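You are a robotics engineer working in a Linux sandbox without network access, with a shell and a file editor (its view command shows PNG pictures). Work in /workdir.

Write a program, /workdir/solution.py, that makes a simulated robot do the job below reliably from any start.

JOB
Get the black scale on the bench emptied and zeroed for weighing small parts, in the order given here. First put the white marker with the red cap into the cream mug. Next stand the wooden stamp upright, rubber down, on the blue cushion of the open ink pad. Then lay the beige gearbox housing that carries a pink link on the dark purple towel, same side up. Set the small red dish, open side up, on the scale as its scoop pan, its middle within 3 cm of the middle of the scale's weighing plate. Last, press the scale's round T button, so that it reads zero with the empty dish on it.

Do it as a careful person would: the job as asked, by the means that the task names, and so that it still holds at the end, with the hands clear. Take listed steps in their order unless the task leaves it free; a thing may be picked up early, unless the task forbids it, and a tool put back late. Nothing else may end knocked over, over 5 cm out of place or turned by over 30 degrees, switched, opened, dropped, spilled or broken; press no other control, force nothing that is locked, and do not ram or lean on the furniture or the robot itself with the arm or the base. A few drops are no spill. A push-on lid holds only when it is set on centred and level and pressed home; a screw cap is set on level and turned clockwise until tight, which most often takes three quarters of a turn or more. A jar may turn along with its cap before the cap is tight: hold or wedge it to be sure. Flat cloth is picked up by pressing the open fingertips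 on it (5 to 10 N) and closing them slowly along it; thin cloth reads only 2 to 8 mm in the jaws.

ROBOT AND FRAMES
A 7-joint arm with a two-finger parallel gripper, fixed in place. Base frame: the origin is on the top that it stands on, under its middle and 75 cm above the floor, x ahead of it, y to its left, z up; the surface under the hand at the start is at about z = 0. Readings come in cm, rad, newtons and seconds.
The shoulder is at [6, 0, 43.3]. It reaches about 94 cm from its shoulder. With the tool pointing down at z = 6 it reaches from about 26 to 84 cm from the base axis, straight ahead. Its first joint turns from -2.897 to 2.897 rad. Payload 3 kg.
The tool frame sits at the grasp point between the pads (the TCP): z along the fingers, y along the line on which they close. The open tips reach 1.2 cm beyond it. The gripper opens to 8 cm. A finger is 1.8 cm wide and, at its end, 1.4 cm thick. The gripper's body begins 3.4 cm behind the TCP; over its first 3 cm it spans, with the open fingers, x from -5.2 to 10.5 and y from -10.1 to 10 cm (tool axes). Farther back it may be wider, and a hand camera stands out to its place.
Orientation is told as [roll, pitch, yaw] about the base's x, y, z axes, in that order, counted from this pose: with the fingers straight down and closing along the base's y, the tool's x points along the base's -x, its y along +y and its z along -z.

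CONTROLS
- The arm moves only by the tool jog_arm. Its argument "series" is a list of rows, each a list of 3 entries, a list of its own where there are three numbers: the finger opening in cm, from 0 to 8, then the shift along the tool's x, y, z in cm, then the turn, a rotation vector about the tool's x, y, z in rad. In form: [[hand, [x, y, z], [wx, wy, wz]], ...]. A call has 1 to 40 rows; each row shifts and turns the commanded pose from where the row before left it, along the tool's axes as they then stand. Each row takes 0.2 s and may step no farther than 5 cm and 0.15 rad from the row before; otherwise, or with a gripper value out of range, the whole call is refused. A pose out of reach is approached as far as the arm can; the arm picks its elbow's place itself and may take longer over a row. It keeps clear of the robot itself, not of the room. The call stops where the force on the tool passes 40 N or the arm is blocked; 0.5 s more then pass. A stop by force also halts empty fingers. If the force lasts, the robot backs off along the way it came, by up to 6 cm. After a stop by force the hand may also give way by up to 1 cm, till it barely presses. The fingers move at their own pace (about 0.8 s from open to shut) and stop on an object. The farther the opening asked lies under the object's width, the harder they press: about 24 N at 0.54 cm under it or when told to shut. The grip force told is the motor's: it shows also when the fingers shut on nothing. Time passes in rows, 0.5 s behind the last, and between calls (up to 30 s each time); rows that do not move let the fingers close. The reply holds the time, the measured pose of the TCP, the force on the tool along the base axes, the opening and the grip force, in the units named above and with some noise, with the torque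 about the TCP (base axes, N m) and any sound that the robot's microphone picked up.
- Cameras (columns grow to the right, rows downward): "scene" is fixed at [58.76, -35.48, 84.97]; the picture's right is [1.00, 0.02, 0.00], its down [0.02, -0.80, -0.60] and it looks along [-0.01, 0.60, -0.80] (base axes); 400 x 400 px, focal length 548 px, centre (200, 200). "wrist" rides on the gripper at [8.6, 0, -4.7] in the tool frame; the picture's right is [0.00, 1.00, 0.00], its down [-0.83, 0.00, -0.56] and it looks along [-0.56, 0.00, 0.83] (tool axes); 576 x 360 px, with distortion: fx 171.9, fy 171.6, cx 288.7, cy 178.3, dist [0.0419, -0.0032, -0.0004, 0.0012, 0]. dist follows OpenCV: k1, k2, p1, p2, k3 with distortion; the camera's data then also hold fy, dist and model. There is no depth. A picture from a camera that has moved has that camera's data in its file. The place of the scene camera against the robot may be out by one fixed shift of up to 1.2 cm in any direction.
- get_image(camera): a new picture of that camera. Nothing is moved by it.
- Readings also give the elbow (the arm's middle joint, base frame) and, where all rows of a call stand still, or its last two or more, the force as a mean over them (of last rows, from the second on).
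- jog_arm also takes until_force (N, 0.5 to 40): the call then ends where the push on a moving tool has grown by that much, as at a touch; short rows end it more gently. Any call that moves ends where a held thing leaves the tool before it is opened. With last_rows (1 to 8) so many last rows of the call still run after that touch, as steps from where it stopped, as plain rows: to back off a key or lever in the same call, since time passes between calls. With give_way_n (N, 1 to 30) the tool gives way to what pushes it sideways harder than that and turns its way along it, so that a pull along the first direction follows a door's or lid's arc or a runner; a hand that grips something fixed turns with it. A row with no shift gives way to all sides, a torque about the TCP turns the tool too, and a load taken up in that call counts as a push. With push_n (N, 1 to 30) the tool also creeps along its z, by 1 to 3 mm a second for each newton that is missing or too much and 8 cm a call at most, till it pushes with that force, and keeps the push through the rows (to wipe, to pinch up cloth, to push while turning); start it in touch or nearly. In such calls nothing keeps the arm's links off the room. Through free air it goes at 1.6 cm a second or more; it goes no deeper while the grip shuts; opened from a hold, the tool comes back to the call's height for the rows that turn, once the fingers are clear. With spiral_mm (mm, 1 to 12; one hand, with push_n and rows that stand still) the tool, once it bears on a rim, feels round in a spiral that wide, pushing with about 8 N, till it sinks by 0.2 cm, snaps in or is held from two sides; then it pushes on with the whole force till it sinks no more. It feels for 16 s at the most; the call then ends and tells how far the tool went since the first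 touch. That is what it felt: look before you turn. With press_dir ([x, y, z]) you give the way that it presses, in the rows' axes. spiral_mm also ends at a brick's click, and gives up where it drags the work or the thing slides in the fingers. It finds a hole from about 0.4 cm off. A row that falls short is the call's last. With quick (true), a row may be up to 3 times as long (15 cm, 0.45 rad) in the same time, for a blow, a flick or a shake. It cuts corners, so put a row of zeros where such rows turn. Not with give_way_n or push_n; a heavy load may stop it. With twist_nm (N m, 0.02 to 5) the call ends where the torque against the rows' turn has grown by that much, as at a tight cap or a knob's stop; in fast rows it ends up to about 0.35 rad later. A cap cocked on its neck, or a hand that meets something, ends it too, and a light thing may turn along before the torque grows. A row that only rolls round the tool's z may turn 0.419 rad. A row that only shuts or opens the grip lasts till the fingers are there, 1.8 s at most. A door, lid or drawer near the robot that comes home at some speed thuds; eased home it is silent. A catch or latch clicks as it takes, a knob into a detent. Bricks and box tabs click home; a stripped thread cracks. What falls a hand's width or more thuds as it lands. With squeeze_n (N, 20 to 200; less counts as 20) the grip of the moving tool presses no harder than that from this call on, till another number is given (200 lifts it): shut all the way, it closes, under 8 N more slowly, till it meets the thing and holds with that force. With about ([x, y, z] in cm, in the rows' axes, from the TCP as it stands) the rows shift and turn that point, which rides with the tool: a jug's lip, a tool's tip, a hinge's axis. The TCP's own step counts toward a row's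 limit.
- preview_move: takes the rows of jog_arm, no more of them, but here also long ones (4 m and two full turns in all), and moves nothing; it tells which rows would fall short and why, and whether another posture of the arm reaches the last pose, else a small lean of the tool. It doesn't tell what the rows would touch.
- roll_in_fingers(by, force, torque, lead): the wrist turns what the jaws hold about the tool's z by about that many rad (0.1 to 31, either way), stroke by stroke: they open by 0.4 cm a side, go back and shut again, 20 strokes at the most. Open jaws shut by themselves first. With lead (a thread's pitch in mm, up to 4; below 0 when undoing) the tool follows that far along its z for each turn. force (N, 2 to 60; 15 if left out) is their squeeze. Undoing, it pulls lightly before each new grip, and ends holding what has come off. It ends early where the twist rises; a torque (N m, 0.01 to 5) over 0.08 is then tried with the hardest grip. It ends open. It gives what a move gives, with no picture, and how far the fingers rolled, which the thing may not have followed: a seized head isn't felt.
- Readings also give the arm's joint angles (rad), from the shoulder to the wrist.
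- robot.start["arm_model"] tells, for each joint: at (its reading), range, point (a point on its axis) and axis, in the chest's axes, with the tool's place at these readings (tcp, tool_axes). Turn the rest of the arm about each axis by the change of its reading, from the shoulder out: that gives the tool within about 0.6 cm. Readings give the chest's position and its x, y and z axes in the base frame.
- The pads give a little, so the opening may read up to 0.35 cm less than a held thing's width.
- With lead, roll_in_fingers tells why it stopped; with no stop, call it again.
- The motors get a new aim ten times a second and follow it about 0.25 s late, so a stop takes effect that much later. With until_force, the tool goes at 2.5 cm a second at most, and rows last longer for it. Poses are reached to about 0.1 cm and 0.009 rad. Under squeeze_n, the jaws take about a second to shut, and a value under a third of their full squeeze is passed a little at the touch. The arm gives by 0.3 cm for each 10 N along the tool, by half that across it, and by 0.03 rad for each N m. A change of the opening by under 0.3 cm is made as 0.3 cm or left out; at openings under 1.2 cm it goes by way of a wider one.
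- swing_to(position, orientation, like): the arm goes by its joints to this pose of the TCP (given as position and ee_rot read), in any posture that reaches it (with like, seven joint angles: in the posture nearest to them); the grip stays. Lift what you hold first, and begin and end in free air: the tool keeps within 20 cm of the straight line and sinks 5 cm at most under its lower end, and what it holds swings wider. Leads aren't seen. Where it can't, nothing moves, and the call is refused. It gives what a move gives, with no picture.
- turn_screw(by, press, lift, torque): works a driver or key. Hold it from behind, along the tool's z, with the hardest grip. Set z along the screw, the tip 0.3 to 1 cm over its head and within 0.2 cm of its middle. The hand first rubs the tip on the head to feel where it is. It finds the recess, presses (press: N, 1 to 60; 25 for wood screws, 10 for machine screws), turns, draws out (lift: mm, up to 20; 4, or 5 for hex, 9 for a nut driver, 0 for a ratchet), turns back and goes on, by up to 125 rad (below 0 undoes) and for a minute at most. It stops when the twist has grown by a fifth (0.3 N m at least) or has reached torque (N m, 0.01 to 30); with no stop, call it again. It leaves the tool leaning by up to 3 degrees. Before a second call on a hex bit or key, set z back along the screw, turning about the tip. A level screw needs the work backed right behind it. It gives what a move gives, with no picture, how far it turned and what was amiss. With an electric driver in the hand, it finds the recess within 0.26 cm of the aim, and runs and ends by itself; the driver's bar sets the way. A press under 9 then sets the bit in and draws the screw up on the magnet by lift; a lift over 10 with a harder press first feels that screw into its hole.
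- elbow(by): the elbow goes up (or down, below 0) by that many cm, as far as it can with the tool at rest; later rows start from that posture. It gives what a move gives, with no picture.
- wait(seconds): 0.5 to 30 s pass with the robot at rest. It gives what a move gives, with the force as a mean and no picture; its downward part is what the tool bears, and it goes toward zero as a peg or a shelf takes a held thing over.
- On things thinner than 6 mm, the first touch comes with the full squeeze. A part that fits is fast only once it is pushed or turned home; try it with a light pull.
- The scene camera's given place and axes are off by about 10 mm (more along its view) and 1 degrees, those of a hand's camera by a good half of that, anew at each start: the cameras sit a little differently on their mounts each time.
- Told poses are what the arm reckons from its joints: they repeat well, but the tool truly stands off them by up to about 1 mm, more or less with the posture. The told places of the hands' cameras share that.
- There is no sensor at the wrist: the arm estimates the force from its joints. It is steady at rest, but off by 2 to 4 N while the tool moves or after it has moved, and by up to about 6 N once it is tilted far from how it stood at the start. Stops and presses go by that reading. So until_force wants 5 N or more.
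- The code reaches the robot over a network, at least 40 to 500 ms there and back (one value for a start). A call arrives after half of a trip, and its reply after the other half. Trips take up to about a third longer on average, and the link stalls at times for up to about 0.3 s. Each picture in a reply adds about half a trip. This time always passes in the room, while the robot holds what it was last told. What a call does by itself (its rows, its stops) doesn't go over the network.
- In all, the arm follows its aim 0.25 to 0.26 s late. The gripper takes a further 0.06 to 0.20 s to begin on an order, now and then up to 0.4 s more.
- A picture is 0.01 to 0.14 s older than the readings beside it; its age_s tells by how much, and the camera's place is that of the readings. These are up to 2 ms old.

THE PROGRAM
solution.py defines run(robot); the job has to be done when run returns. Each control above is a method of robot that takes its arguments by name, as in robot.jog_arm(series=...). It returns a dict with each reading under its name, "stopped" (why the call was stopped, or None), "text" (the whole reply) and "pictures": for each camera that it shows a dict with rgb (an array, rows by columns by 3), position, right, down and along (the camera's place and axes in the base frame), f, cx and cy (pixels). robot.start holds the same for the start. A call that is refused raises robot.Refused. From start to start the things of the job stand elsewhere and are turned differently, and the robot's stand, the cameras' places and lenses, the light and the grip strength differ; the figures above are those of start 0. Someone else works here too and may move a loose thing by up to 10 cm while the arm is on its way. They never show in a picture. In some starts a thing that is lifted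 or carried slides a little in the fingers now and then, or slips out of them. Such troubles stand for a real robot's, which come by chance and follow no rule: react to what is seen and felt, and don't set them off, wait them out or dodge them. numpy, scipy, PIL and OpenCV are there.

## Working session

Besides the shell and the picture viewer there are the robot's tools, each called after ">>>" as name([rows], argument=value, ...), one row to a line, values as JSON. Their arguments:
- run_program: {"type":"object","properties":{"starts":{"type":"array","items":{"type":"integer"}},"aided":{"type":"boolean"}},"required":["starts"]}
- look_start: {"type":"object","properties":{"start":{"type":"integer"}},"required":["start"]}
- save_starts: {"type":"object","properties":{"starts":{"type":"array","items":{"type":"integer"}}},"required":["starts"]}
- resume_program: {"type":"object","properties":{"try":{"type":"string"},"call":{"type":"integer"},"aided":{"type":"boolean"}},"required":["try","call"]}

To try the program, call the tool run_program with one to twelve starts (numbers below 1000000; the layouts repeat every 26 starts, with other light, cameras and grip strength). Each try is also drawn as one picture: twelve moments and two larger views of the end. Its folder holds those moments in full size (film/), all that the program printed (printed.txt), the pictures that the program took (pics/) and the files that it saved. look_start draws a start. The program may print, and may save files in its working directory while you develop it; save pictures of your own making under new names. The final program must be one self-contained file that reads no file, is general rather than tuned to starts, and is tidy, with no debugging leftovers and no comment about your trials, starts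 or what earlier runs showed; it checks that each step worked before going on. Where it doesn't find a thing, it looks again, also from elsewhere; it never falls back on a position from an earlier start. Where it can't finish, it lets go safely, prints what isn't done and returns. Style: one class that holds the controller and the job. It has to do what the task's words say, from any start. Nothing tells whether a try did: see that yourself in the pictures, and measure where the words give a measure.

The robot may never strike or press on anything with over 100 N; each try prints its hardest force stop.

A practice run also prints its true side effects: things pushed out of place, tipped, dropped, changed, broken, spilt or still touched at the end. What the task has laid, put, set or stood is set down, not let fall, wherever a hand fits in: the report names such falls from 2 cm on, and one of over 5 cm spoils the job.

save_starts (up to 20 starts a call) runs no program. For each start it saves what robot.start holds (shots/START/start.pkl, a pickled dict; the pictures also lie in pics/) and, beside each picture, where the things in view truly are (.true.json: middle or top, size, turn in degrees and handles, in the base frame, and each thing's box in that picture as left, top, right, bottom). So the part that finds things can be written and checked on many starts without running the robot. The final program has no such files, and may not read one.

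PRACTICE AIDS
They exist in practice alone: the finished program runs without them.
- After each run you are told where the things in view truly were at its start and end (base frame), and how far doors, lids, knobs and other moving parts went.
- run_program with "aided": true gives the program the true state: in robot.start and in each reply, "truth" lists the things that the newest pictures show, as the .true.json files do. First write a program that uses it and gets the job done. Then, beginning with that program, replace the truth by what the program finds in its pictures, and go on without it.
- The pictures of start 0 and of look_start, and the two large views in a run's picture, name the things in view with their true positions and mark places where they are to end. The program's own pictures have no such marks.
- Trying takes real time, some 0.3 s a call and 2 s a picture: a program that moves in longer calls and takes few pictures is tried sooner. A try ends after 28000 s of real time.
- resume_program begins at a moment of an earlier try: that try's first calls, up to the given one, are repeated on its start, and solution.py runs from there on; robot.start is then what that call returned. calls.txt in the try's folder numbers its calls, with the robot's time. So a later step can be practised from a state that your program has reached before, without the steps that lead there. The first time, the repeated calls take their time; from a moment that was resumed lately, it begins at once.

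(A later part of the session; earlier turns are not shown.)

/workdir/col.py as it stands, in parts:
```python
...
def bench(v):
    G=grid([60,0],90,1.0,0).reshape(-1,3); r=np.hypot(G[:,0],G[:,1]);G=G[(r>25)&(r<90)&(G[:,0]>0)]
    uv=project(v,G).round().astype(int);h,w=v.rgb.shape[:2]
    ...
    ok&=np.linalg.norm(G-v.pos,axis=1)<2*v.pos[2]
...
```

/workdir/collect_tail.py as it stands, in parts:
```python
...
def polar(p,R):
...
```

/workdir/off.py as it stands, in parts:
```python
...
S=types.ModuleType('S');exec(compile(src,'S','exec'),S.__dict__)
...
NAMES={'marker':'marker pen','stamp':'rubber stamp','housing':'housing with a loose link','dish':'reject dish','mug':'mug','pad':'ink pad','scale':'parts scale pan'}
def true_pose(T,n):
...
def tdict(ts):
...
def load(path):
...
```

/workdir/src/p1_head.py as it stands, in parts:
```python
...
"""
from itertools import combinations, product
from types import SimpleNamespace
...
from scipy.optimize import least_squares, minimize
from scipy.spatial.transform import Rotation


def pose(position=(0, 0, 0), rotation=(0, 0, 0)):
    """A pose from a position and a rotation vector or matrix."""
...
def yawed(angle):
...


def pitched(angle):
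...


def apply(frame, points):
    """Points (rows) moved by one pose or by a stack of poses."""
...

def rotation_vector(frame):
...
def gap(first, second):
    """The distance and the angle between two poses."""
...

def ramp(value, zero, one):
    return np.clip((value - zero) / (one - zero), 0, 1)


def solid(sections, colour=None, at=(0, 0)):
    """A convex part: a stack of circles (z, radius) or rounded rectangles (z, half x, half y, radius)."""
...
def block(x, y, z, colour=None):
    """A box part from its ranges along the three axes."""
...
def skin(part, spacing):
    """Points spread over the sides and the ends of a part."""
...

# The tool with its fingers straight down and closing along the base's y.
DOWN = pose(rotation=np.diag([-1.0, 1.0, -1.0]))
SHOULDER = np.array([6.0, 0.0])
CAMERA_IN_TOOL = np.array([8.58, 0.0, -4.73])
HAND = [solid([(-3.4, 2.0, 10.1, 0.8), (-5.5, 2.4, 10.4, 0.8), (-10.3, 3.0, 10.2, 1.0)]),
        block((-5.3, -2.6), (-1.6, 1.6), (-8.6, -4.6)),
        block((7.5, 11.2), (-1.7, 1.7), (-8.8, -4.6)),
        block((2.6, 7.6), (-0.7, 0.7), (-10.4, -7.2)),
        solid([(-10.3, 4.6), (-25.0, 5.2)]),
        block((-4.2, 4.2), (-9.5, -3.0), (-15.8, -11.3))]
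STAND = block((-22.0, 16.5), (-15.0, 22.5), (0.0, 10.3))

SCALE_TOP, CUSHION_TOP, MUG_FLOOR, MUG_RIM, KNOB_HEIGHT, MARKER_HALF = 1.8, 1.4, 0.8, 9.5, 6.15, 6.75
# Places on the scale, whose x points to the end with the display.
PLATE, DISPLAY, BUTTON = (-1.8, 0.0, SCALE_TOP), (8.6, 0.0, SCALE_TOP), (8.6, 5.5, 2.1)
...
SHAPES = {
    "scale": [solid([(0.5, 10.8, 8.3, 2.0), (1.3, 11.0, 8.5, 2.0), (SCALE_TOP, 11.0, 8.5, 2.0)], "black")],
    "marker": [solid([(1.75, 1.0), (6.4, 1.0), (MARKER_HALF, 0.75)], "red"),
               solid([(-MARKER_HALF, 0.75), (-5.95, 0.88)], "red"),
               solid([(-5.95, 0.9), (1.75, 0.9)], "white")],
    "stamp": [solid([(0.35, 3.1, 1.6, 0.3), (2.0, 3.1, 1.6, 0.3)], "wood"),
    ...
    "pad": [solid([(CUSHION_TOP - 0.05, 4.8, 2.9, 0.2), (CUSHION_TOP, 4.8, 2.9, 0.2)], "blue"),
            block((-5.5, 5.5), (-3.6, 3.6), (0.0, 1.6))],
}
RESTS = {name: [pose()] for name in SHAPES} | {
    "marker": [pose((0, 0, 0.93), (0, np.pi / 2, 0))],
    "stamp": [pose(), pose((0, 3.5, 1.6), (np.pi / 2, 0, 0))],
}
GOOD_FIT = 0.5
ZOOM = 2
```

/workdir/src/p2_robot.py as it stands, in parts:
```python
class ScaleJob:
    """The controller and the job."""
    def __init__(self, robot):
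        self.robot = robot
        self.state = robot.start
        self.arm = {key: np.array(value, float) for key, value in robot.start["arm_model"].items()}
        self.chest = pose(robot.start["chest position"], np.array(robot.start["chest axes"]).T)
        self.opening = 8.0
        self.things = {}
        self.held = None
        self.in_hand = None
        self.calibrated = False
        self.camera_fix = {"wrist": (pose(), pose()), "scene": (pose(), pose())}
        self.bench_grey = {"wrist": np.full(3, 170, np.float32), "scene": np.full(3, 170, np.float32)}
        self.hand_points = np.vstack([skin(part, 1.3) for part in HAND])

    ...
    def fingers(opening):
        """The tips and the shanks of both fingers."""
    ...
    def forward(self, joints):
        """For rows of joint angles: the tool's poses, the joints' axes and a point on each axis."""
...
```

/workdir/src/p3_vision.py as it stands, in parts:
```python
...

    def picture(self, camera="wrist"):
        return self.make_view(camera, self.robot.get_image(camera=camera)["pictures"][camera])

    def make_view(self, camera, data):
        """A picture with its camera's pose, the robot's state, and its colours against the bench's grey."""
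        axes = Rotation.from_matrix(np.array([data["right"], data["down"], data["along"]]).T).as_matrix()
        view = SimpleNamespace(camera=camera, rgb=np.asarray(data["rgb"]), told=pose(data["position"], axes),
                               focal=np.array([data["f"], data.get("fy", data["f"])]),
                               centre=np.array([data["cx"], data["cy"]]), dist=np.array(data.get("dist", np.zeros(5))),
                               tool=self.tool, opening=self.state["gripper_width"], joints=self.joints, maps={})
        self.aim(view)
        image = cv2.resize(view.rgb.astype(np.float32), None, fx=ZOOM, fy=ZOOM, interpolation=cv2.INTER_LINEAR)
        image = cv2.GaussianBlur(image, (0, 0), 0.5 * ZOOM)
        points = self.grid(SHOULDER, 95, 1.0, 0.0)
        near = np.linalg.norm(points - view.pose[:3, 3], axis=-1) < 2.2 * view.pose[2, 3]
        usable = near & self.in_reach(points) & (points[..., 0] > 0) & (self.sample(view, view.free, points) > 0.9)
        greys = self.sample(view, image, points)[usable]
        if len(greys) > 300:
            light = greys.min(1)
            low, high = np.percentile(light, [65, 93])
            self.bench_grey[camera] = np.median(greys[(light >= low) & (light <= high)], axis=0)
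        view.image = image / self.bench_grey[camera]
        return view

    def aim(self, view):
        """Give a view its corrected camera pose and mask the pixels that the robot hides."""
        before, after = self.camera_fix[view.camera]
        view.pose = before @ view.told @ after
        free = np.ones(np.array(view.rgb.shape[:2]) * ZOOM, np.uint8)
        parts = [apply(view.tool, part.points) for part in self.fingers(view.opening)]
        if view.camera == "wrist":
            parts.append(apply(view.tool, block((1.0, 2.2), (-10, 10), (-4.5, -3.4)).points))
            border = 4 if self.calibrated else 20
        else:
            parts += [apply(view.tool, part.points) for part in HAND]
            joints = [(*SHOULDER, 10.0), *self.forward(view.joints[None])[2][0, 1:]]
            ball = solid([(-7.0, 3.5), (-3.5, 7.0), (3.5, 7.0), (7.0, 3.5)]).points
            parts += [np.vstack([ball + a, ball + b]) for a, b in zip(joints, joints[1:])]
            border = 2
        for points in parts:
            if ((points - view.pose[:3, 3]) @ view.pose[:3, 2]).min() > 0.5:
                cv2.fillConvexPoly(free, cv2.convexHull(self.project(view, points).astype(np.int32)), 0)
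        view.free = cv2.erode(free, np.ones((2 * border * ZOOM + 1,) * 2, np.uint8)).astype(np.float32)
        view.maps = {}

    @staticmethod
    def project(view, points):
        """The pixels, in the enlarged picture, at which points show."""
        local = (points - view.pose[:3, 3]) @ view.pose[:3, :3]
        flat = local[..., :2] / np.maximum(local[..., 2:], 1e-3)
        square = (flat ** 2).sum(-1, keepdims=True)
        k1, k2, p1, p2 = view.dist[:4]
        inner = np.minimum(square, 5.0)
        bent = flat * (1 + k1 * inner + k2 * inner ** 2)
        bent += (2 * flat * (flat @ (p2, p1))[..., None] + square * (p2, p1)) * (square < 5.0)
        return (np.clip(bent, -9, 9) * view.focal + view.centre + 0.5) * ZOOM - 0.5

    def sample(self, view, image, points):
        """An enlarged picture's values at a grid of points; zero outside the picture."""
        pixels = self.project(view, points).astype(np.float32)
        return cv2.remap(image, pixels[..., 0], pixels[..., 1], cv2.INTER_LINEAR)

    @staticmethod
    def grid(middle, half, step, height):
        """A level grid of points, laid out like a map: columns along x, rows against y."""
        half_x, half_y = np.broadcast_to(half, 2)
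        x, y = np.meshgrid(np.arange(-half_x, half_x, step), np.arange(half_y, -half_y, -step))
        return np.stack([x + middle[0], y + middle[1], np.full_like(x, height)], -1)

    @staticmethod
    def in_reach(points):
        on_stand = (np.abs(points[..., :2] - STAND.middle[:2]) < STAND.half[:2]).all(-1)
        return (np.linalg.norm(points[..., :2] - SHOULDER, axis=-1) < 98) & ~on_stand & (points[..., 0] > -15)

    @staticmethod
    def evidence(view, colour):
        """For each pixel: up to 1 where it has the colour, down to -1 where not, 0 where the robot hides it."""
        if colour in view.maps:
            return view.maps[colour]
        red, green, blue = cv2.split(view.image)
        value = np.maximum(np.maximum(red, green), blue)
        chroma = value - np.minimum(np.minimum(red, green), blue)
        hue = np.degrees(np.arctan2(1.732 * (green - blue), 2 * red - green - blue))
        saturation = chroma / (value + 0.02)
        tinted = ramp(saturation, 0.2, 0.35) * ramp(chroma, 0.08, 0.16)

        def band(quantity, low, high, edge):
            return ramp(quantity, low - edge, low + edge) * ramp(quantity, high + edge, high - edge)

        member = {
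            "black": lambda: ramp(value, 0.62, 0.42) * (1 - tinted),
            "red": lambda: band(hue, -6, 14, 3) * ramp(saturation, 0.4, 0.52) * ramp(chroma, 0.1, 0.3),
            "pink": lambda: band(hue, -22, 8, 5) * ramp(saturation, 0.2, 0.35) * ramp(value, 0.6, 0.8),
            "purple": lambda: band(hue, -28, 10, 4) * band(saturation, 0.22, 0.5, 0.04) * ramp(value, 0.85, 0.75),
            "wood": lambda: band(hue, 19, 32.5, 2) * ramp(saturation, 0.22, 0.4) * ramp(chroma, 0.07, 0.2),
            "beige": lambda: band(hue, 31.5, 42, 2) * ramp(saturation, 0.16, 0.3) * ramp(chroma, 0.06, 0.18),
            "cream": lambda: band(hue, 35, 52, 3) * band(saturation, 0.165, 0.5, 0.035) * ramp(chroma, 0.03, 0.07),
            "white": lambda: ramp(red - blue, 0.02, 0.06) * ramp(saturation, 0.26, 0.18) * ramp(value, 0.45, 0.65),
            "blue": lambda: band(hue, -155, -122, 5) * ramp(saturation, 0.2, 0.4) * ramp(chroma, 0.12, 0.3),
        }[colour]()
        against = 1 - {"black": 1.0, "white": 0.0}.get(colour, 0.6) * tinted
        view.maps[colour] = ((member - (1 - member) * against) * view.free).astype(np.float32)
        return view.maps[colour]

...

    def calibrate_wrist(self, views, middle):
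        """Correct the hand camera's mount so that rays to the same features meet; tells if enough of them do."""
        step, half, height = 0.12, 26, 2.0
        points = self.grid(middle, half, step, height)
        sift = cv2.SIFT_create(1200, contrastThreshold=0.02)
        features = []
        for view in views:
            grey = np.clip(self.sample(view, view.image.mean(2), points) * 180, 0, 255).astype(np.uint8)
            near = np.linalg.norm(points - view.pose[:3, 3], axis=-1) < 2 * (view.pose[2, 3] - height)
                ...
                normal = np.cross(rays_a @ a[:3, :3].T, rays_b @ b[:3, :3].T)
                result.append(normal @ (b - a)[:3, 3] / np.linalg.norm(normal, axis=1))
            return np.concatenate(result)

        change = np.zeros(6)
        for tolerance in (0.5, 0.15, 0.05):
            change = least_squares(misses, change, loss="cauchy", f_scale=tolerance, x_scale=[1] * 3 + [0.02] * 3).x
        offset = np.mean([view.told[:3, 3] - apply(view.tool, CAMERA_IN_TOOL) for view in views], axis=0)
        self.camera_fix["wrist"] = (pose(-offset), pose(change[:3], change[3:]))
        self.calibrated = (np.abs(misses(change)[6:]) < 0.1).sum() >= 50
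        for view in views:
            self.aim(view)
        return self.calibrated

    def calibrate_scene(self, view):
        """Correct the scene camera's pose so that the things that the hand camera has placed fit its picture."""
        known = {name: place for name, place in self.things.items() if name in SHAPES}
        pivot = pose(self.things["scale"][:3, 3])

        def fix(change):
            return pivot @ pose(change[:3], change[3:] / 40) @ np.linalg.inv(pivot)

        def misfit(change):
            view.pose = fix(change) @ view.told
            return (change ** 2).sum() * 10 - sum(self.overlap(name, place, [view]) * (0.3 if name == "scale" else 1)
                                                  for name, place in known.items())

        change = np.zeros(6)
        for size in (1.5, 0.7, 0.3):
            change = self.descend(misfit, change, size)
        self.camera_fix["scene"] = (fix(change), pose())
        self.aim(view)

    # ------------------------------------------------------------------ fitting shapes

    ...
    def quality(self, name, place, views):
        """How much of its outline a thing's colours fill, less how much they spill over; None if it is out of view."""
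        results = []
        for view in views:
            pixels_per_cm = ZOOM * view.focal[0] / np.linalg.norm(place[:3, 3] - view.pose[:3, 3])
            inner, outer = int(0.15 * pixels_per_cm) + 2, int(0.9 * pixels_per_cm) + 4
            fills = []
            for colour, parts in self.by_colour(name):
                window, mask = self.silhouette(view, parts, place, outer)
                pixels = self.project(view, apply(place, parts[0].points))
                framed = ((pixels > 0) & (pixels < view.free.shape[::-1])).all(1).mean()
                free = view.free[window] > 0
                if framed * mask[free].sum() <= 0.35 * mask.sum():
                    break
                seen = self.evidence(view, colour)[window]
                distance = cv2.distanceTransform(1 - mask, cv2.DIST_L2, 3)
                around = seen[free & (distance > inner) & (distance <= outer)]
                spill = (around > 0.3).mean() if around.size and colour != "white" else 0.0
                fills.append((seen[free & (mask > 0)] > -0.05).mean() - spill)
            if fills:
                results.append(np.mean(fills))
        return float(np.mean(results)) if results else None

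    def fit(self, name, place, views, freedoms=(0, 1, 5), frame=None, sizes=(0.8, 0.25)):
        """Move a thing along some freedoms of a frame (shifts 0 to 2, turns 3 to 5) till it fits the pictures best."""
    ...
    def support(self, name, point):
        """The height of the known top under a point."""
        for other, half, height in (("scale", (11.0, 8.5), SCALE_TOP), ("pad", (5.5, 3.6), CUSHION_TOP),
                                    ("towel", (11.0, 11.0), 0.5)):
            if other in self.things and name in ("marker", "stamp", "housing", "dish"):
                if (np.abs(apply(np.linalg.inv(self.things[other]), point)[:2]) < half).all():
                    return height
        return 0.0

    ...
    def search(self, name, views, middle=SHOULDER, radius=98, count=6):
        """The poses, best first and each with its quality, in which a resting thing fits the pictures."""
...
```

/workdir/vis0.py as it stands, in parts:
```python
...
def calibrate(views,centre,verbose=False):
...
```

```bash
cd /workdir; python3 - <<'E'
import re
h=open('src/p1_head.py').read()
h=h.replace("from scipy.spatial.transform import Rotation\n","from scipy.spatial.transform import Rotation, Slerp\n")
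h=h.replace('''def ramp(value, zero, one):''','''def above(frame, height):
    return pose((0, 0, height)) @ frame


def ramp(value, zero, one):''')
h=h.replace('''

# The tool with its fingers''','''

def distance(place, part, points):
    """How far points lie outside the bounding prism of a placed part; below zero inside it."""
    out = np.abs(apply(np.linalg.inv(place), points) - part.middle) - part.half
    corner = out[..., :2] + part.radius
    side = np.linalg.norm(np.maximum(corner, 0), axis=-1) + np.minimum(corner.max(-1), 0) - part.radius
    return np.hypot(np.maximum(side, 0), np.maximum(out[..., 2], 0)) + np.minimum(np.maximum(side, out[..., 2]), 0)


# The tool with its fingers''')
h=h.replace('''            block((-5.5, 5.5), (-3.6, 3.6), (0.0, 1.6))],
}''','''            block((-5.5, 5.5), (-3.6, 3.6), (0.0, 1.6))],
    "towel": [solid([(0.0, 11.5), (TOWEL_TOP, 11.5)], "purple")],
    "stowed marker": [solid([(MUG_RIM, 5.5), (14.0, 5.5)])],
}''')
h=h.replace('''SCALE_TOP, CUSHION_TOP, MUG_FLOOR, MUG_RIM, KNOB_HEIGHT, MARKER_HALF = 1.8, 1.4, 0.8, 9.5, 6.15, 6.75''',
'''SCALE_TOP, CUSHION_TOP, TOWEL_TOP, MUG_FLOOR, MUG_RIM = 1.8, 1.4, 0.5, 0.8, 9.5
KNOB_HEIGHT, MARKER_HALF = 6.15, 6.75''')
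h=h.replace('''GOOD_FIT = 0.5
''','''# The mark that tells a thing's ends apart, and the thing from its like: colour, middle, half size and least share.
MARKS = {"scale": ("green", DISPLAY, (1.0, 2.8), 0.25), "housing": ("pink", (2.5, 0.0, 2.2), (2.5, 3.0), 0.03)}
TARGETS = {"marker": "mug", "stamp": "pad", "housing": "towel", "dish": "scale"}

GOOD_FIT, FAIR_FIT = 0.62, 0.4
# How high the empty hand and a carried thing pass over the bench.
HAND_FLOOR, LOAD_FLOOR = 14.0, 7.0
TRIES = 7
''')
open('src/p1_head.py','w').write(h)

v=open('src/p3_vision.py').read()
a=v.index('    def calibrate_scene');b=v.index('    # ------------------------------------------------------------------ fitting shapes')
v=v[:a]+v[b:]
v=v.replace('''    def picture(self, camera="wrist"):
        return self.make_view(camera, self.robot.get_image(camera=camera)["pictures"][camera])

    def make_view(self, camera, data):''','''    def picture(self, camera="wrist", hide_load=True):
        return self.make_view(camera, self.robot.get_image(camera=camera)["pictures"][camera], hide_load)

    def make_view(self, camera, data, hide_load=True):''')
v=v.replace('''                               tool=self.tool, opening=self.state["gripper_width"], joints=self.joints, maps={})
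        self.aim(view)''','''                               tool=self.tool, hidden=self.robot_parts(camera, hide_load))
        self.aim(view)''')
a=v.index('    def aim(');b=v.index('    @staticmethod\n    def project')
v=v[:a]+'''    def robot_parts(self, camera, with_load):
        """The corners of the convex parts of the robot that may stand in a camera's way."""
        parts = self.fingers(self.state["gripper_width"])
        parts += [block((1.0, 2.2), (-10, 10), (-4.5, -3.4))] if camera == "wrist" else HAND
        corners = [apply(self.tool, part.points) for part in parts]
        if self.held and with_load:
            corners += [apply(self.tool @ self.in_hand, part.points + 0.4 * np.sign(part.points - part.middle))
                        for part in SHAPES[self.held]]
        if camera == "scene":
            joints = [(*SHOULDER, 10.0), *self.forward(self.joints[None])[2][0, 1:]]
            ball = solid([(-7.0, 3.5), (-3.5, 7.0), (3.5, 7.0), (7.0, 3.5)]).points
            corners += [STAND.points] + [np.vstack([ball + a, ball + b]) for a, b in zip(joints, joints[1:])]
        return corners

    def aim(self, view):
        """Give a view its corrected camera pose and mask the pixels that the robot hides."""
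        view.pose, border = view.told, 2
        if view.camera == "wrist":
            view.pose, border = self.camera_offset @ view.told @ self.camera_mount, 4 if self.calibrated else 20
        free = np.ones(np.array(view.rgb.shape[:2]) * ZOOM, np.uint8)
        for points in view.hidden:
            if ((points - view.pose[:3, 3]) @ view.pose[:3, 2]).min() > 0.5:
                cv2.fillConvexPoly(free, cv2.convexHull(self.project(view, points).astype(np.int32)), 0)
        view.free = cv2.erode(free, np.ones((2 * border * ZOOM + 1,) * 2, np.uint8)).astype(np.float32)
        view.maps = {}

'''+v[b:]
v=v.replace('''        self.camera_fix["wrist"] = (pose(-offset), pose(change[:3], change[3:]))''','''        self.camera_offset, self.camera_mount = pose(-offset), pose(change[:3], change[3:])''')
v=v.replace('def calibrate_wrist','def calibrate')
v=v.replace('''            "blue": lambda''','''            "green": lambda: band(hue, 50, 120, 5) * ramp(green - blue, 0.02, 0.05) * ramp(value, 0.35, 0.5),
            "blue": lambda''')
v=v.replace('''if around.size and colour != "white" else 0.0''','''if around.size and colour not in ("white", "purple") else 0.0''')
v=v.replace('''                distance = cv2.distanceTransform(1 - mask, cv2.DIST_L2, 3)
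                around = seen[free & (distance > inner) & (distance <= outer)]''','''                outside = cv2.distanceTransform(1 - mask, cv2.DIST_L2, 3)
                around = seen[free & (outside > inner) & (outside <= outer)]''')
v=v.replace('("towel", (11.0, 11.0), 0.5)','("towel", (11.0, 11.0), TOWEL_TOP)').replace('''name in ("marker", "stamp", "housing", "dish"):''','name in TARGETS:')
open('src/p3_vision.py','w').write(v)

r=open('src/p2_robot.py').read()
r=r.replace('''        self.things = {}
''','''        self.things = {}
        self.sightings = {}
''').replace('''        self.camera_fix = {"wrist": (pose(), pose()), "scene": (pose(), pose())}
''','''        self.camera_offset, self.camera_mount = pose(), pose()
''').replace('''        self.in_hand = None
''','''        self.in_hand = None
        self.grasp = None
        self.picked_at = None
        self.setbacks = {}
''')
r+='''
    @staticmethod
    def to_polar(frame):
        """A tool pose as azimuth, radius and height about the shoulder, the wrist's spin and two leans."""
        x, y = frame[:2, 3] - SHOULDER
        upright = frame @ DOWN
        azimuth = np.arctan2(y, x)
        yaw = np.arctan2(upright[1, 0] - upright[0, 1], upright[0, 0] + upright[1, 1])
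        spin = (yaw - azimuth + 0.75 * np.pi) % (2 * np.pi) - 0.75 * np.pi
        return np.array([azimuth, np.hypot(x, y), frame[2, 3], spin, *rotation_vector(yawed(-yaw) @ upright)[:2]])

    @staticmethod
    def from_polar(azimuth, radius, height, spin, *lean):
        stance = pose((*SHOULDER, height), (0, 0, azimuth)) @ pose((radius, 0, 0), (0, 0, spin))
        return stance @ pose(rotation=(*lean, 0)) @ DOWN

    def solve(self, tools):
        """Joint angles, elbow up, for some tool poses, and their margin to the joints' ends (-1 out of reach)."""
        low, high = self.arm["range"].T
        joints = np.array([[polar[0], 0.6, 0, 1.8, 0, 0.6, -polar[3]] for polar in map(self.to_polar, tools)])
        for turn in range(60):
            frames, axes, points = self.forward(joints)
            error = np.hstack([(tools - frames)[:, :3, 3] / 30, rotation_vector(tools @ frames.transpose(0, 2, 1))])
            rates = np.concatenate([np.cross(axes, frames[:, None, :3, 3] - points) / 30, axes], 2)
            pull = joints * (0, 0, -0.2 * (turn < 40), 0, 0, 0, 0)
            rest = error[..., None] - rates.transpose(0, 2, 1) @ pull[..., None]
            step = (rates @ np.linalg.solve(rates.transpose(0, 2, 1) @ rates + 2e-3 * np.eye(6), rest))[..., 0] + pull
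            joints = np.clip(joints + step / np.maximum(1, np.abs(step).max(1, keepdims=True) / 0.3), low, high)
        margin = np.minimum(joints - low, high - joints).min(1)
        return joints, np.where(np.linalg.norm(error, axis=1) < 0.002, margin, -1.0)

    # ------------------------------------------------------------------ keeping clear

    def obstacles(self, but=None):
        known = [(place, part) for name, place in self.things.items() if name != but for part in SHAPES[name]]
        return [(pose(), STAND), *known]

    def finger_points(self, opening):
        return np.vstack([part.points[np.arange(40) % 5 == 2] for part in self.fingers(opening)])

    def headroom(self, tools, floor):
        """How far each tool pose must rise for the hand and its load to pass over a floor and the known things."""
        points = [self.hand_points, self.finger_points(self.grasp.width if self.held else self.opening)]
        if self.held:
            points += [apply(self.in_hand, skin(part, 1.3)) for part in SHAPES[self.held]]
        points = apply(tools, np.vstack(points))
        rise = floor - points[..., 2].min(1)
        for place, part in self.obstacles(self.held):
            level = points * (1, 1, 0) + apply(place, part.middle) * (0, 0, 1)
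            lack = apply(place, part.points)[:, 2].max() + 1.5 - points[..., 2]
            rise = np.maximum(rise, np.where(distance(place, part, level) < 2.0, lack, 0).max(1))
        return np.maximum(rise, 0)

    def raised(self, tool, floor=0.0):
        return above(tool, self.headroom(tool[None], floor)[0])

    def trouble(self, tools, opening, name):
        """The cost of working at a thing in some tool poses: endless if they are out of reach or hit something."""
        cost = np.where(tools[:, 2, 2] < -0.45, 1.5 * (1 + tools[:, 2, 2]), np.inf)
        tips = np.vstack([skin(part, 0.6) for part in self.fingers(opening)])
        for points, least, ample in ((tips, 0.1, 0.9), (self.hand_points, 0.5, 2.5)):
            open_ = np.flatnonzero(np.isfinite(cost))
            points = apply(tools[open_], points)
            gaps = [points[..., 2].min(1)] + [distance(*obstacle, points).min(1) for obstacle in self.obstacles(name)]
            cost[open_] += np.where(np.min(gaps, 0) < least, np.inf, (ramp(np.array(gaps), ample, least) ** 2).sum(0))
        open_ = np.flatnonzero(np.isfinite(cost))
        if len(open_):
            further = tools[open_].copy()
            further[:, :2, 3] += 0.006 * (further[:, :2, 3] - SHOULDER)
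            for margin, weight in ((self.solve(tools[open_])[1], np.inf), (self.solve(further)[1], 1.0)):
                cost[open_] += np.where(margin < 0.04, weight, ramp(margin, 0.35, 0.04) ** 2)
        return cost

    # ------------------------------------------------------------------ moving

    def jog(self, rows, **options):
        """Run rows; tells why they were stopped, if they were. Raises if the load has left the hand."""
        self.state = self.robot.jog_arm(series=[[self.opening, *row] for row in rows], **options)
        if self.held and self.state["gripper_width"] < 0.5 * self.grasp.width - 0.2:
            name, self.held = self.held, None
            self.things[name] = self.tool @ self.in_hand
            self.sightings.pop(name, None)
            raise RuntimeError(f"the {name} slipped out of the fingers")
        return self.state["stopped"]

    def grip(self, opening):
        self.opening = opening
        self.jog([STILL] * 3)

    def move(self, path, pace=None, **options):
        """Go through some tool poses by at most pace cm a row, easing in and out; tells why it was stopped."""
        pace = pace or (2.5 if self.held else 4.5)
        path = np.array([self.tool, *path])
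        sizes = [max(np.array(gap(a, b)) / (pace, min(0.14, 0.04 * pace))) + 1e-6 for a, b in zip(path, path[1:])]
        marks = np.cumsum([0, *sizes])
        for ends in np.lib.stride_tricks.sliding_window_view(np.linspace(0, marks[-1], int(marks[-1] / 35) + 2), 2):
            steps = np.r_[0, 0.3, 0.7, np.ones(max(0, int(np.ptp(ends)) - 1)), 0.7, 0.3]
            times = np.minimum(ends[0] + np.ptp(ends) * np.cumsum(steps) / steps.sum(), marks[-1])
            turns = Slerp(marks, Rotation.from_matrix(path[:, :3, :3]))(times).as_matrix()
            places = np.transpose([np.interp(times, marks, path[:, axis, 3]) for axis in range(3)])
            frames = [pose(*pair) for pair in zip(places, turns)]
            changes = [np.linalg.inv(a) @ b for a, b in zip(frames, frames[1:])]
            rows = [[change[:3, 3].tolist(), rotation_vector(change).tolist()] for change in changes]
            if self.jog(rows + [STILL], **options):
                break
        return self.state["stopped"]

    def travel(self, goal):
        """Rise clear of everything, go round the shoulder and come down to a tool pose."""
        floor = LOAD_FLOOR if self.held else HAND_FLOOR
        start, end = self.to_polar(self.tool), self.to_polar(goal)
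        count = int((np.abs(end - start) * (max(start[1], end[1]), 1, 1, 12, 12, 12)).sum() / 2.5) + 2
        path = np.array([self.from_polar(*polar) for polar in np.linspace(start, end, count)])
        heights = np.pad(path[:, 2, 3] + self.headroom(path, floor), 1, "edge")
        heights = np.max([heights[:-2], heights[1:-1], heights[2:]], 0)
        path[:, 2, 3] = np.minimum(np.maximum.accumulate(heights), np.maximum.accumulate(heights[::-1])[::-1])
        for leg in ([path[0]], [*path, goal]):
            if (len(leg) > 1 or leg[0][2, 3] > self.tool[2, 3] + 1.0) and self.move(leg):
                raise RuntimeError(f"the arm was stopped on its way ({self.state['stopped']})")
        self.untwist()

    def untwist(self):
        """Bring the elbow back over the arm's plane if it has wandered off, when there is room to do so."""
        if abs(self.joints[2]) < 1.0 or self.held or self.headroom(self.tool[None], HAND_FLOOR - 1)[0] > 0:
            return
        tool = self.tool
        high = self.raised(tool, HAND_FLOOR + 10)
        (joints,), (margin,) = self.solve(high[None])
        if margin > 0 and not self.move([high]):
            with suppress(self.robot.Refused):
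                self.state = self.robot.swing_to(position=self.state["position"], orientation=self.state["ee_rot"],
                                                 like=joints.tolist())
            self.move([tool])

    def settle(self, goal):
        """Take up the last millimetres to a tool pose close by."""
        for _ in range(3):
            if np.all(np.array(gap(self.tool, goal)) < (0.12, 0.012)):
                return
            self.move([goal], 1.0)
        if np.any(np.array(gap(self.tool, goal)) > (0.35, 0.04)):
            raise RuntimeError("the arm fell short of its pose")

    def lower(self, goal, force=6.0):
        """Go down to a tool pose, slowly at the end, and stop at a touch; tells the height that is left."""
        for height, pace in ((1.2, 0.5), (0.0, 0.15)):
            if self.tool[2, 3] > goal[2, 3] + height and self.move([above(goal, height)], pace, until_force=force):
                break
        return self.tool[2, 3] - goal[2, 3]
'''
open('src/p2_robot.py','w').write(r)
h=open('src/p1_head.py').read()
h=h.replace('from itertools import','from contextlib import suppress\nfrom itertools import').replace('''SHOULDER = np.array''','''STILL = [[0.0, 0.0, 0.0], [0.0, 0.0, 0.0]]
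SHOULDER = np.array''')
open('src/p1_head.py','w').write(h)
E
cat > src/p4_find.py <<'E'

    def marked(self, name, place, views):
        """The pose turned so that the thing's mark lies on its +x side; None if it lacks that mark."""
        if name not in MARKS:
            return place
        colour, middle, half, least = MARKS[name]
        patch = self.grid(middle, half, 0.2, middle[2])

        def share(trial):
            return max((self.sample(view, self.evidence(view, colour), apply(trial, patch)) > 0.2).mean()
                       for view in views)

        best = max(place, place @ yawed(np.pi), key=share)
        return best if share(best) >= least else None

    # ------------------------------------------------------------------ finding things

    def look(self, spot, spin=None, tilt=0.0, span=26.0):
        """Take a picture of a spot from about span cm, with the wrist's spin and outward tilt near those asked."""
        azimuth = np.arctan2(*(spot[:2] - SHOULDER)[::-1])
        spin = np.clip(self.to_polar(self.tool)[3], -1.2, 2.9) if spin is None else spin
        sight = CAMERA_IN_TOOL + span * np.array([-np.sin(0.38), 0, np.cos(0.38)])
        tools = np.array([pose(spot, (0, 0, azimuth)) @ pitched(-tilt - change) @ yawed(spin) @ DOWN @ pose(-sight)
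                          for change in sorted(np.arange(-0.8, 0.81, 0.1), key=abs)])
        tools[:, 2, 3] += self.headroom(tools, LOAD_FLOOR if self.held else HAND_FLOOR)
        usable = (self.solve(tools)[1] > 0.2) & (np.linalg.norm(tools[:, :2, 3] - SHOULDER, axis=1) > 32)
        if usable.any():
            self.travel(tools[usable][0])
        return self.picture()

    def second_look(self, spot):
        """Take a picture of a spot with the wrist a quarter turn from where it is."""
        spin = self.to_polar(self.tool)[3]
        return self.look(spot, spin - 1.5 if spin > 0.8 else spin + 1.5)

    def spots(self, name):
        """Where to look for a thing: where it was, where the scene camera shows its like, then all over the bench."""
        if name in self.things:
            yield self.things[name][:3, 3] * (1, 1, 0)
        for view in (self.picture("scene"), self.first_scene):
            yield from (place[:3, 3] for quality, place in self.search(name, [view])[:4] if quality > FAIR_FIT)
        for radius, azimuths in ((72, np.arange(-1.2, 1.3, 0.4)), (42, np.arange(1.9, -1.6, -0.55))):
            yield from (self.from_polar(azimuth, radius, 0, 0, 0, 0)[:3, 3] for azimuth in azimuths)

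    def recognise(self, name, views, spot, radius):
        """Note a thing's pose if the pictures show it well within a radius of a spot; tells if they do."""
        for quality, place in self.search(name, views, spot, radius, 4):
            place = self.marked(name, place, views) if quality > GOOD_FIT else None
            if place is not None:
                self.things[name], self.sightings[name] = place, views[-3:]
                return True
        return False

    def locate(self, name):
        """Find a thing with the hand camera, from two sides."""
        visited = []
        for spot in self.spots(name):
            if all(np.linalg.norm((spot - other)[:2]) > 6 for other in visited):
                visited.append(spot)
                view = self.look(spot)
                for quality, place in self.search(name, [view], spot, 22, 4)[:2]:
                    if quality > FAIR_FIT and self.inspect(name, apply(place, SHAPES[name][0].middle), view):
                        return
        raise LookupError(f"the {name} was not found")

    def inspect(self, name, spot, view):
        """Take more pictures of what may be the thing at a spot; tells if it is. The first ones calibrate the camera."""
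        if self.calibrated:
            views = [view, self.second_look(spot)]
            return self.recognise(name, views, spot, 6) or self.recognise(name, [views[1], self.second_look(spot)], spot, 6)
        views = [self.look(spot, *angles) for angles in ((0.0, 0.1), (1.5, 0.4), (1.57, -0.1), (3.0, 0.45), (3.0, 0.0))]
        if not (self.calibrate(views, spot) and self.recognise(name, views, spot, 8)):
            self.calibrated = False
        for other in TARGETS if self.calibrated else ():
            self.recognise(other, views, spot, 20)
        return self.calibrated

    def still_there(self, name, view):
        """Whether a new picture shows a thing where it was; if so, it refines the thing's pose."""
        old = self.things[name]
        new = self.fit(name, old, [view])
        shift = np.linalg.norm(apply(new, SHAPES[name][0].points).mean(0) - apply(old, SHAPES[name][0].points).mean(0))
        if shift > (3.0 if name == "towel" else 1.0) or (self.quality(name, new, [view]) or 0.0) < FAIR_FIT:
            return False
        if name in TARGETS:
            if gap(old, new)[1] > 0.2:
                return False
            self.sightings[name] = [*self.sightings[name][-2:], view]
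            self.things[name] = self.fit(name, old, self.sightings[name], sizes=(0.4, 0.2))
        return True

    def others_moved(self, name, view):
        """Whether a picture shows that things next to this one were moved; it notes their new poses."""
        moved = False
        for other in set(self.sightings) - {name, "towel"}:
            old = self.things[other]
            quality = self.quality(other, old, [view]) if gap(old, self.things[name])[0] < 25 else None
            if quality is not None and quality < FAIR_FIT and self.recognise(other, [view], old[:3, 3], 13):
                moved = True
        return moved
E
cat > src/p5_job.py <<'E'

    # ------------------------------------------------------------------ choosing grasps and goals

    @staticmethod
    def grasps(name):
        """The ways to take a thing: the tool's pose in its frame, the opening, the width held and a cost."""
        found = []

        def add(frame, tilt, flip, opening, width, cost):
            tool = frame @ pitched(-tilt) @ yawed(flip) @ DOWN
            found.append(SimpleNamespace(index=len(found), tool=tool, opening=opening, width=width, cost=cost))

        def tip_depth(tilt):
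            return 1.2 * np.cos(tilt) + 0.95 * abs(np.sin(tilt))

        half_turns = (0.0, np.pi)
        if name == "marker":
            for end, reach, tilt, flip, opening in product(half_turns, (3.9, 4.6), (0.2, 0.4, 0.6, 0.78), half_turns,
                                                           (2.7, 3.4)):
                frame = pitched(-np.pi / 2) @ yawed(end) @ pose((-reach, 0, tip_depth(tilt) - 0.7))
                add(frame, tilt, flip, opening, 1.9, 0.3 * (flip == 0) + 0.5 * (opening < 3) + 0.1 * (reach > 4))
        elif name == "stamp":
            for angle, tilt, flip in product(np.arange(24) * np.pi / 12, (0.0, 0.25, 0.5, 0.68, 0.84), half_turns):
                frame = pose((0, 0, KNOB_HEIGHT), (0, 0, angle)) @ pose((-0.3 * np.sin(tilt) ** 2, 0, 0))
                add(frame, tilt, flip, 5.5, 3.0, 0.0)
        else:
            middles, height, width = ((-1.0,), 0.45, 5.15) if name == "housing" else ((0.0, -2.0, 2.0), 0.8, 6.9)
            for middle, tilt, flip in product(middles, (0.0, -0.3, 0.3, -0.6, 0.6), half_turns):
                frame = pose((middle, 0, height + tip_depth(tilt)))
                add(frame, tilt, flip, 8.0, width, abs(tilt) + 0.3 * abs(middle - middles[0]))
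        return found

    def goals(self, name):
        """The poses in which a thing may end, and their costs."""
        target, angles, found = self.things[TARGETS[name]], np.arange(24) * np.pi / 12, []
        if name == "marker":
            for angle, lean, end in product(angles, (0.1, 0.3), (0.0, np.pi)):
                foot = target @ yawed(angle) @ pose((-4.3 * np.tan(lean), 0, MUG_FLOOR + 0.5), (0, lean, 0))
                found.append((foot @ pose((0, 0, MARKER_HALF), (end, 0, 0)), lean))
        elif name == "stamp":
            for angle, end, shift in product((0.0, -0.15, 0.15, -0.3, 0.3), (0.0, np.pi), (0.0, -0.9, 0.9)):
                found.append((target @ pose((shift, 0, CUSHION_TOP), (0, 0, angle + end)), 2 * abs(angle) + abs(shift)))
        elif name == "housing":
            found = self.flat_spots(angles)
        else:
            found = [(target @ pose(PLATE, (0, 0, angle)), 0.2 * abs(np.sin(2 * angle))) for angle in angles]
        return np.array([place for place, _ in found]), np.array([cost for _, cost in found])

    def flat_spots(self, angles):
        """For each heading of the housing, the smoothest spot near the towel's middle, and its cost."""
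        middle, step = self.things["towel"][:3, 3], 0.25
        points, roughness = self.grid(middle, 15, step, TOWEL_TOP), []
        for view in self.sightings["towel"]:
            shade = cv2.GaussianBlur(np.log(self.sample(view, view.image.mean(2), points) + 0.05), (0, 0), 0.4 / step)
            slope = np.minimum(np.hypot(*np.gradient(shade, step)), 0.4)
            slope[self.sample(view, self.evidence(view, "purple"), points) < -0.3] = 0.6
            roughness.append(np.where(self.sample(view, view.free, points) > 0.9, slope, 0.2))
        roughness, footprint = np.mean(roughness, 0), self.grid((0, 0), (6.5, 3.5), 0.5, 0)

        def cost(place):
            x, y, _ = np.rint((apply(place, footprint) - points[0, 0]).T / step).astype(int)
            return 20 * roughness[-y, x].mean() + 0.015 * np.sum((place[:3, 3] - middle)[:2] ** 2)

        shifts = [(x, y, TOWEL_TOP) for x, y in product(np.arange(-5, 5.1), repeat=2) if np.hypot(x, y) <= 5]
        places = [min((pose(middle + shift, (0, 0, angle)) for shift in shifts), key=cost) for angle in angles]
        return [(place, cost(place)) for place in places]

    def best_goal(self, name, goals, in_hand, opening, start):
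        """The cost and the tool pose of the best goal for a thing held in a given way, coming from a start pose."""
        tools = goals[0] @ np.linalg.inv(in_hand)
        spins = np.array([self.to_polar(tool)[3] for tool in tools]) - self.to_polar(start)[3]
        costs = goals[1] + 0.08 * np.abs(spins) + self.trouble(tools, opening, name)
        return costs.min(), tools[costs.argmin()]

    def best_grasp(self, name, goals):
        """The grasp with which a thing can best be both taken and brought to one of the goals, or None."""
        grasps = self.grasps(name)
        tools = np.array([self.things[name] @ grasp.tool for grasp in grasps])
        costs = np.array([grasp.cost + self.setbacks.get((name, grasp.index), 0.0) for grasp in grasps])
        costs[np.abs(tools[:, 2, 1]) > 0.15] = np.inf
        for opening in {grasp.opening for grasp in grasps}:
            same = np.isfinite(costs) & [grasp.opening == opening for grasp in grasps]
            costs[same] += self.trouble(tools[same], opening, name)
        best, least = None, np.inf
        for index in np.argsort(costs):
            if costs[index] + goals[1].min() + 0.3 >= least:
                break
            grasp = grasps[index]
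            total = costs[index] + self.best_goal(name, goals, np.linalg.inv(grasp.tool), grasp.opening, tools[index])[0]
            if total < least:
                best, least = grasp, total
        return best
E
cat > t_plan.py <<'E'
from off import *
import json
def world(s):
    st=pickle.load(open(f'shots/{s}/start.pkl','rb'));J=S.ScaleJob(types.SimpleNamespace(start=st))
    T=tdict([t for c in('scene','wrist') for t in json.load(open(f'shots/{s}/pics/000_{c}.true.json'))['things']])
    for n in NAMES: J.things[n]=true_pose(T,n)
    J.things['towel']=S.pose((*T['microfibre towel']['centre'][:2],0))
    return J,T
if __name__=='__main__':
  for s in map(int,sys.argv[2:]) if sys.argv[2:] else range(26):
    J,T=world(s);line='%2d'%s
    for n in ('marker','stamp','housing','dish'):
        if n in sys.argv[1]:
            t0=time.time();G=J.goals(n);g=J.best_grasp(n,G)
            if g is None: line+=' | %s NONE'%n
            else:
                a=J.things[n]@g.tool;c,b=J.best_goal(n,G,np.linalg.inv(g.tool),g.opening,a)
                pa,pb=J.to_polar(a),J.to_polar(b)
                line+=' | %s #%d o%.1f c%.1f+%.1f+%.1f r%.0f>%.0f lean%.0f>%.0f spin%.1f>%.1f %.0fs'%(n[:2],g.index,g.opening,g.cost,J.trouble(a[None],g.opening,n)[0],c,pa[1],pb[1],np.degrees(np.hypot(*pa[4:])),np.degrees(np.hypot(*pb[4:])),pa[3],pb[3],time.time()-t0)
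        del J.things[n]
        if n=='marker': J.things['stowed marker']=J.things['mug']
        if n=='stamp': J.things['stamp']=S.above(J.things['pad'],1.4)
    print(line,flush=True)
E
sed -i 's/calibrate_wrist/calibrate/' t_vis.py; timeout 550 python3 t_plan.py marker,stamp,dish 0 1 2 3
```

```text
 0 | ma #35 o3.4 c0.0+1.8+1.2 r69>46 lean11>61 spin2.9>3.1 2s | st #213 o5.5 c0.0+0.3+0.1 r78>72 lean14>14 spin3.1>2.7 2s | di #0 o8.0 c0.0+0.0+0.0 r58>75 lean0>0 spin-0.6>-0.3 1s
 1 | ma #35 o3.4 c0.0+1.8+1.2 r50>54 lean11>61 spin2.8>3.0 3s | st #0 o5.5 c0.0+0.0+0.3 r59>73 lean0>0 spin-0.7>3.0 2s | di #1 o8.0 c0.0+0.1+0.1 r28>56 lean0>0 spin1.7>1.2 1sTraceback (most recent call last):
  File "/workdir/t_plan.py", line 14, in <module>
    t0=time.time();G=J.goals(n);g=J.best_grasp(n,G)
                                  ~~~~~~~~~~~~^^^^^
  File "S", line 826, in best_grasp
  File "S", line 809, in best_goal
  File "S", line 281, in trouble
  File "S", line 234, in solve
  File "S", line 42, in rotation_vector
  File "scipy/spatial/transform/_rotation.pyx", line 1143, in scipy.spatial.transform._rotation.Rotation.from_matrix
ValueError: Non-positive determinant (left-handed or null coordinate frame) in rotation matrix 21: [[2579.76  221.96  592.02]
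 [ 223.16   19.84   50.73]
 [ 593.56   50.59  136.57]].
```

```bash
cd /workdir; python3 - <<'E'
r=open('src/p2_robot.py').read()
old="            error = np.hstack([(tools - frames)[:, :3, 3] / 30, rotation_vector(tools @ frames.transpose(0, 2, 1))])\n"
assert old in r
r=r.replace(old,"            error = np.hstack([(tools - frames)[:, :3, 3] / 30, rotation_vector(tools @ np.linalg.inv(frames))])\n")
r=r.replace("cost = np.where(tools[:, 2, 2] < -0.45, 1.5 * (1 + tools[:, 2, 2]), np.inf)","cost = np.where(tools[:, 2, 2] < -0.45, 2.0 * (1 + tools[:, 2, 2]), np.inf)")
open('src/p2_robot.py','w').write(r)
E
ls src; wc -l src/*; timeout 550 python3 t_plan.py marker,stamp,dish
```

```text
p1_head.py
p2_robot.py
p3_vision.py
p4_find.py
p5_job.py
  154 src/p1_head.py
  206 src/p2_robot.py
  277 src/p3_vision.py
  100 src/p4_find.py
   92 src/p5_job.py
  829 total
 0 | ma #35 o3.4 c0.0+1.8+1.4 r69>46 lean11>61 spin2.9>2.9 2s | st #150 o5.5 c0.0+0.0+0.2 r78>72 lean0>0 spin-1.6>1.1 2s | di #0 o8.0 c0.0+0.0+0.0 r58>75 lean0>0 spin-0.6>-0.3 1s
 1 | ma #35 o3.4 c0.0+1.8+1.4 r50>55 lean11>61 spin2.8>2.8 3s | st #0 o5.5 c0.0+0.0+0.3 r59>73 lean0>0 spin-0.7>3.0 2s | di #3 o8.0 c0.3+0.4+0.2 r28>56 lean17>17 spin1.7>2.7 1s
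 2 | ma #43 o3.4 c0.0+1.1+0.9 r71>45 lean34>38 spin-1.8>-1.1 5s | st #177 o5.5 c0.0+0.4+1.2 r68>86 lean39>39 spin2.4>3.0 37s | dish NONE
 3 | ma #39 o3.4 c0.0+1.1+1.1 r59>27 lean23>50 spin2.9>3.0 5s | st #215 o5.5 c0.0+0.2+0.6 r70>85 lean29>29 spin2.1>3.2 32s | di #0 o8.0 c0.0+0.0+0.0 r36>65 lean0>0 spin-0.5>-0.4 1s
 4 | ma #7 o3.4 c0.0+0.9+1.1 r61>25 lean23>50 spin3.1>2.9 4s | st #25 o5.5 c0.0+0.2+0.3 r69>83 lean29>29 spin1.8>2.8 26s | di #3 o8.0 c0.3+0.1+0.2 r36>65 lean17>17 spin3.8>2.8 1s
 5 | ma #35 o3.4 c0.0+1.6+1.4 r50>32 lean11>61 spin2.8>2.8 2s | st #22 o5.5 c0.0+0.1+0.2 r60>80 lean14>14 spin1.4>0.2 12s | di #0 o8.0 c0.0+0.0+0.0 r37>56 lean0>0 spin2.4>2.7 1s
 6 | ma #23 o3.4 c0.1+1.2+1.0 r62>46 lean23>50 spin2.7>2.7 5s | st #152 o5.5 c0.0+0.1+0.4 r74>83 lean14>14 spin1.7>0.1 19s | di #1 o8.0 c0.0+0.0+0.1 r36>70 lean0>0 spin0.6>1.2 1s
 7 | ma #38 o2.7 c0.5+1.7+1.1 r59>59 lean23>50 spin2.9>3.3 3s | st #223 o5.5 c0.0+0.1+0.2 r71>79 lean14>14 spin-0.9>-2.0 12s | di #1 o8.0 c0.0+0.0+0.0 r35>65 lean0>0 spin1.2>1.2 1s
 8 | ma #23 o3.4 c0.1+1.9+1.1 r68>55 lean23>50 spin-0.2>-0.9 3s | st #124 o5.5 c0.0+0.2+0.3 r67>83 lean29>29 spin1.1>0.3 28s | di #4 o8.0 c0.3+0.2+0.2 r29>65 lean17>17 spin1.9>1.2 1s
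 9 | ma #35 o3.4 c0.0+1.8+1.4 r59>31 lean11>61 spin2.9>3.0 2s | st #0 o5.5 c0.0+0.0+0.1 r69>78 lean0>0 spin2.9>2.5 2s | di #0 o8.0 c0.0+0.0+0.1 r47>65 lean0>0 spin3.2>2.8 1s
10 | ma #31 o3.4 c0.1+2.2+0.8 r58>28 lean45>40 spin-0.3>2.3 3s | st #1 o5.5 c0.0+0.0+0.1 r61>67 lean0>0 spin1.2>0.2 2s | di #1 o8.0 c0.0+0.4+0.1 r31>56 lean0>0 spin-1.0>-0.4 1s
11 | ma #7 o3.4 c0.0+1.1+1.1 r64>36 lean23>50 spin3.0>3.1 5s | st #117 o5.5 c0.0+0.4+1.5 r73>87 lean39>39 spin2.6>3.2 36s | di #0 o8.0 c0.0+0.0+0.1 r49>70 lean0>0 spin2.1>2.8 1s
12 | ma #31 o3.4 c0.1+1.6+0.7 r58>35 lean45>28 spin-0.3>1.2 4s | st #0 o5.5 c0.0+0.0+0.1 r63>62 lean0>0 spin0.2>1.7 2s | di #0 o8.0 c0.0+0.0+0.0 r38>56 lean0>0 spin-0.7>-0.4 1s
13 | ma #51 o3.4 c0.1+2.0+1.4 r68>43 lean11>61 spin2.9>3.0 2s | st #0 o5.5 c0.0+0.0+0.0 r78>72 lean0>0 spin-0.3>-0.0 2s | di #0 o8.0 c0.0+0.0+0.1 r52>75 lean0>0 spin-1.3>-0.3 1s
14 | ma #39 o3.4 c0.0+1.3+1.1 r59>26 lean23>50 spin2.9>2.9 5s | st #145 o5.5 c0.0+0.2+0.3 r69>83 lean29>29 spin2.1>2.5 16s | di #0 o8.0 c0.0+0.0+0.1 r46>65 lean0>0 spin2.1>2.8 0s
15 | ma #39 o3.4 c0.0+1.0+1.1 r64>45 lean23>50 spin2.9>2.9 3s | st #216 o5.5 c0.0+0.4+1.3 r76>87 lean39>39 spin0.6>0.1 26s | di #0 o8.0 c0.0+0.0+0.0 r53>70 lean0>0 spin3.1>2.8 1s
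16 | ma #55 o3.4 c0.1+0.9+1.0 r68>49 lean23>50 spin2.9>2.9 5s | st #214 o5.5 c0.0+0.2+0.8 r83>85 lean29>29 spin0.7>-0.4 7s | di #0 o8.0 c0.0+0.0+0.0 r44>75 lean0>0 spin3.0>2.8 1s
17 | ma #35 o3.4 c0.0+1.8+1.4 r59>42 lean11>61 spin2.9>3.0 2s | st #0 o5.5 c0.0+0.0+0.0 r70>62 lean0>0 spin2.5>3.1 2s | di #1 o8.0 c0.0+0.1+0.1 r32>65 lean0>0 spin-1.4>-0.4 1s
18 | ma #35 o3.4 c0.0+1.8+1.4 r59>30 lean11>61 spin2.9>2.9 3s | st #32 o5.5 c0.0+0.1+0.1 r71>82 lean14>14 spin0.1>-0.0 13s | di #0 o8.0 c0.0+0.0+0.1 r35>65 lean0>0 spin0.6>1.2 1s
19 | ma #27 o3.4 c0.1+1.9+0.9 r58>31 lean34>38 spin-0.3>1.6 7s | st #0 o5.5 c0.0+0.0+0.0 r63>55 lean0>0 spin2.7>2.2 1s | di #0 o8.0 c0.0+0.0+0.0 r43>56 lean0>0 spin-0.5>-0.4 1s
20 | ma #35 o3.4 c0.0+1.8+1.4 r59>40 lean11>61 spin2.9>2.8 2s | st #0 o5.5 c0.0+0.0+0.2 r68>64 lean0>0 spin-1.4>0.5 2s | di #1 o8.0 c0.0+0.1+0.1 r33>65 lean0>0 spin0.3>-0.4 1s
21 | ma #31 o3.4 c0.1+2.0+0.8 r59>25 lean45>40 spin-0.2>2.8 4s | st #104 o5.5 c0.0+0.2+0.3 r63>84 lean29>29 spin0.5>0.3 24s | di #4 o8.0 c0.3+0.7+0.2 r26>56 lean17>17 spin2.2>2.8 1s
22 | ma #35 o3.4 c0.0+1.8+1.5 r64>65 lean11>61 spin2.9>1.9 3s | st #186 o5.5 c0.0+0.4+0.8 r75>85 lean39>39 spin1.5>0.4 30s | di #1 o8.0 c0.0+0.0+0.0 r34>70 lean0>0 spin1.1>1.2 1s
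23 | ma #23 o3.4 c0.1+1.5+1.1 r68>55 lean23>50 spin-0.2>0.9 4s | st #0 o5.5 c0.0+0.0+0.1 r70>77 lean0>0 spin-1.2>-0.3 2s | di #0 o8.0 c0.0+0.0+0.1 r50>65 lean0>0 spin0.5>1.2 1s
24 | ma #39 o3.4 c0.0+1.0+1.1 r69>46 lean23>50 spin2.9>2.1 5s | st #83 o5.5 c0.0+0.1+0.3 r81>69 lean14>14 spin3.0>0.3 2s | di #0 o8.0 c0.0+0.0+0.1 r35>75 lean0>0 spin-1.0>-0.3 1s
25 | ma #35 o3.4 c0.0+1.8+1.4 r59>26 lean11>61 spin2.9>2.9 2s | st #0 o5.5 c0.0+0.0+0.1 r69>67 lean0>0 spin0.6>1.4 2s | di #0 o8.0 c0.0+0.0+0.0 r43>65 lean0>0 spin1.2>1.2 1s
```

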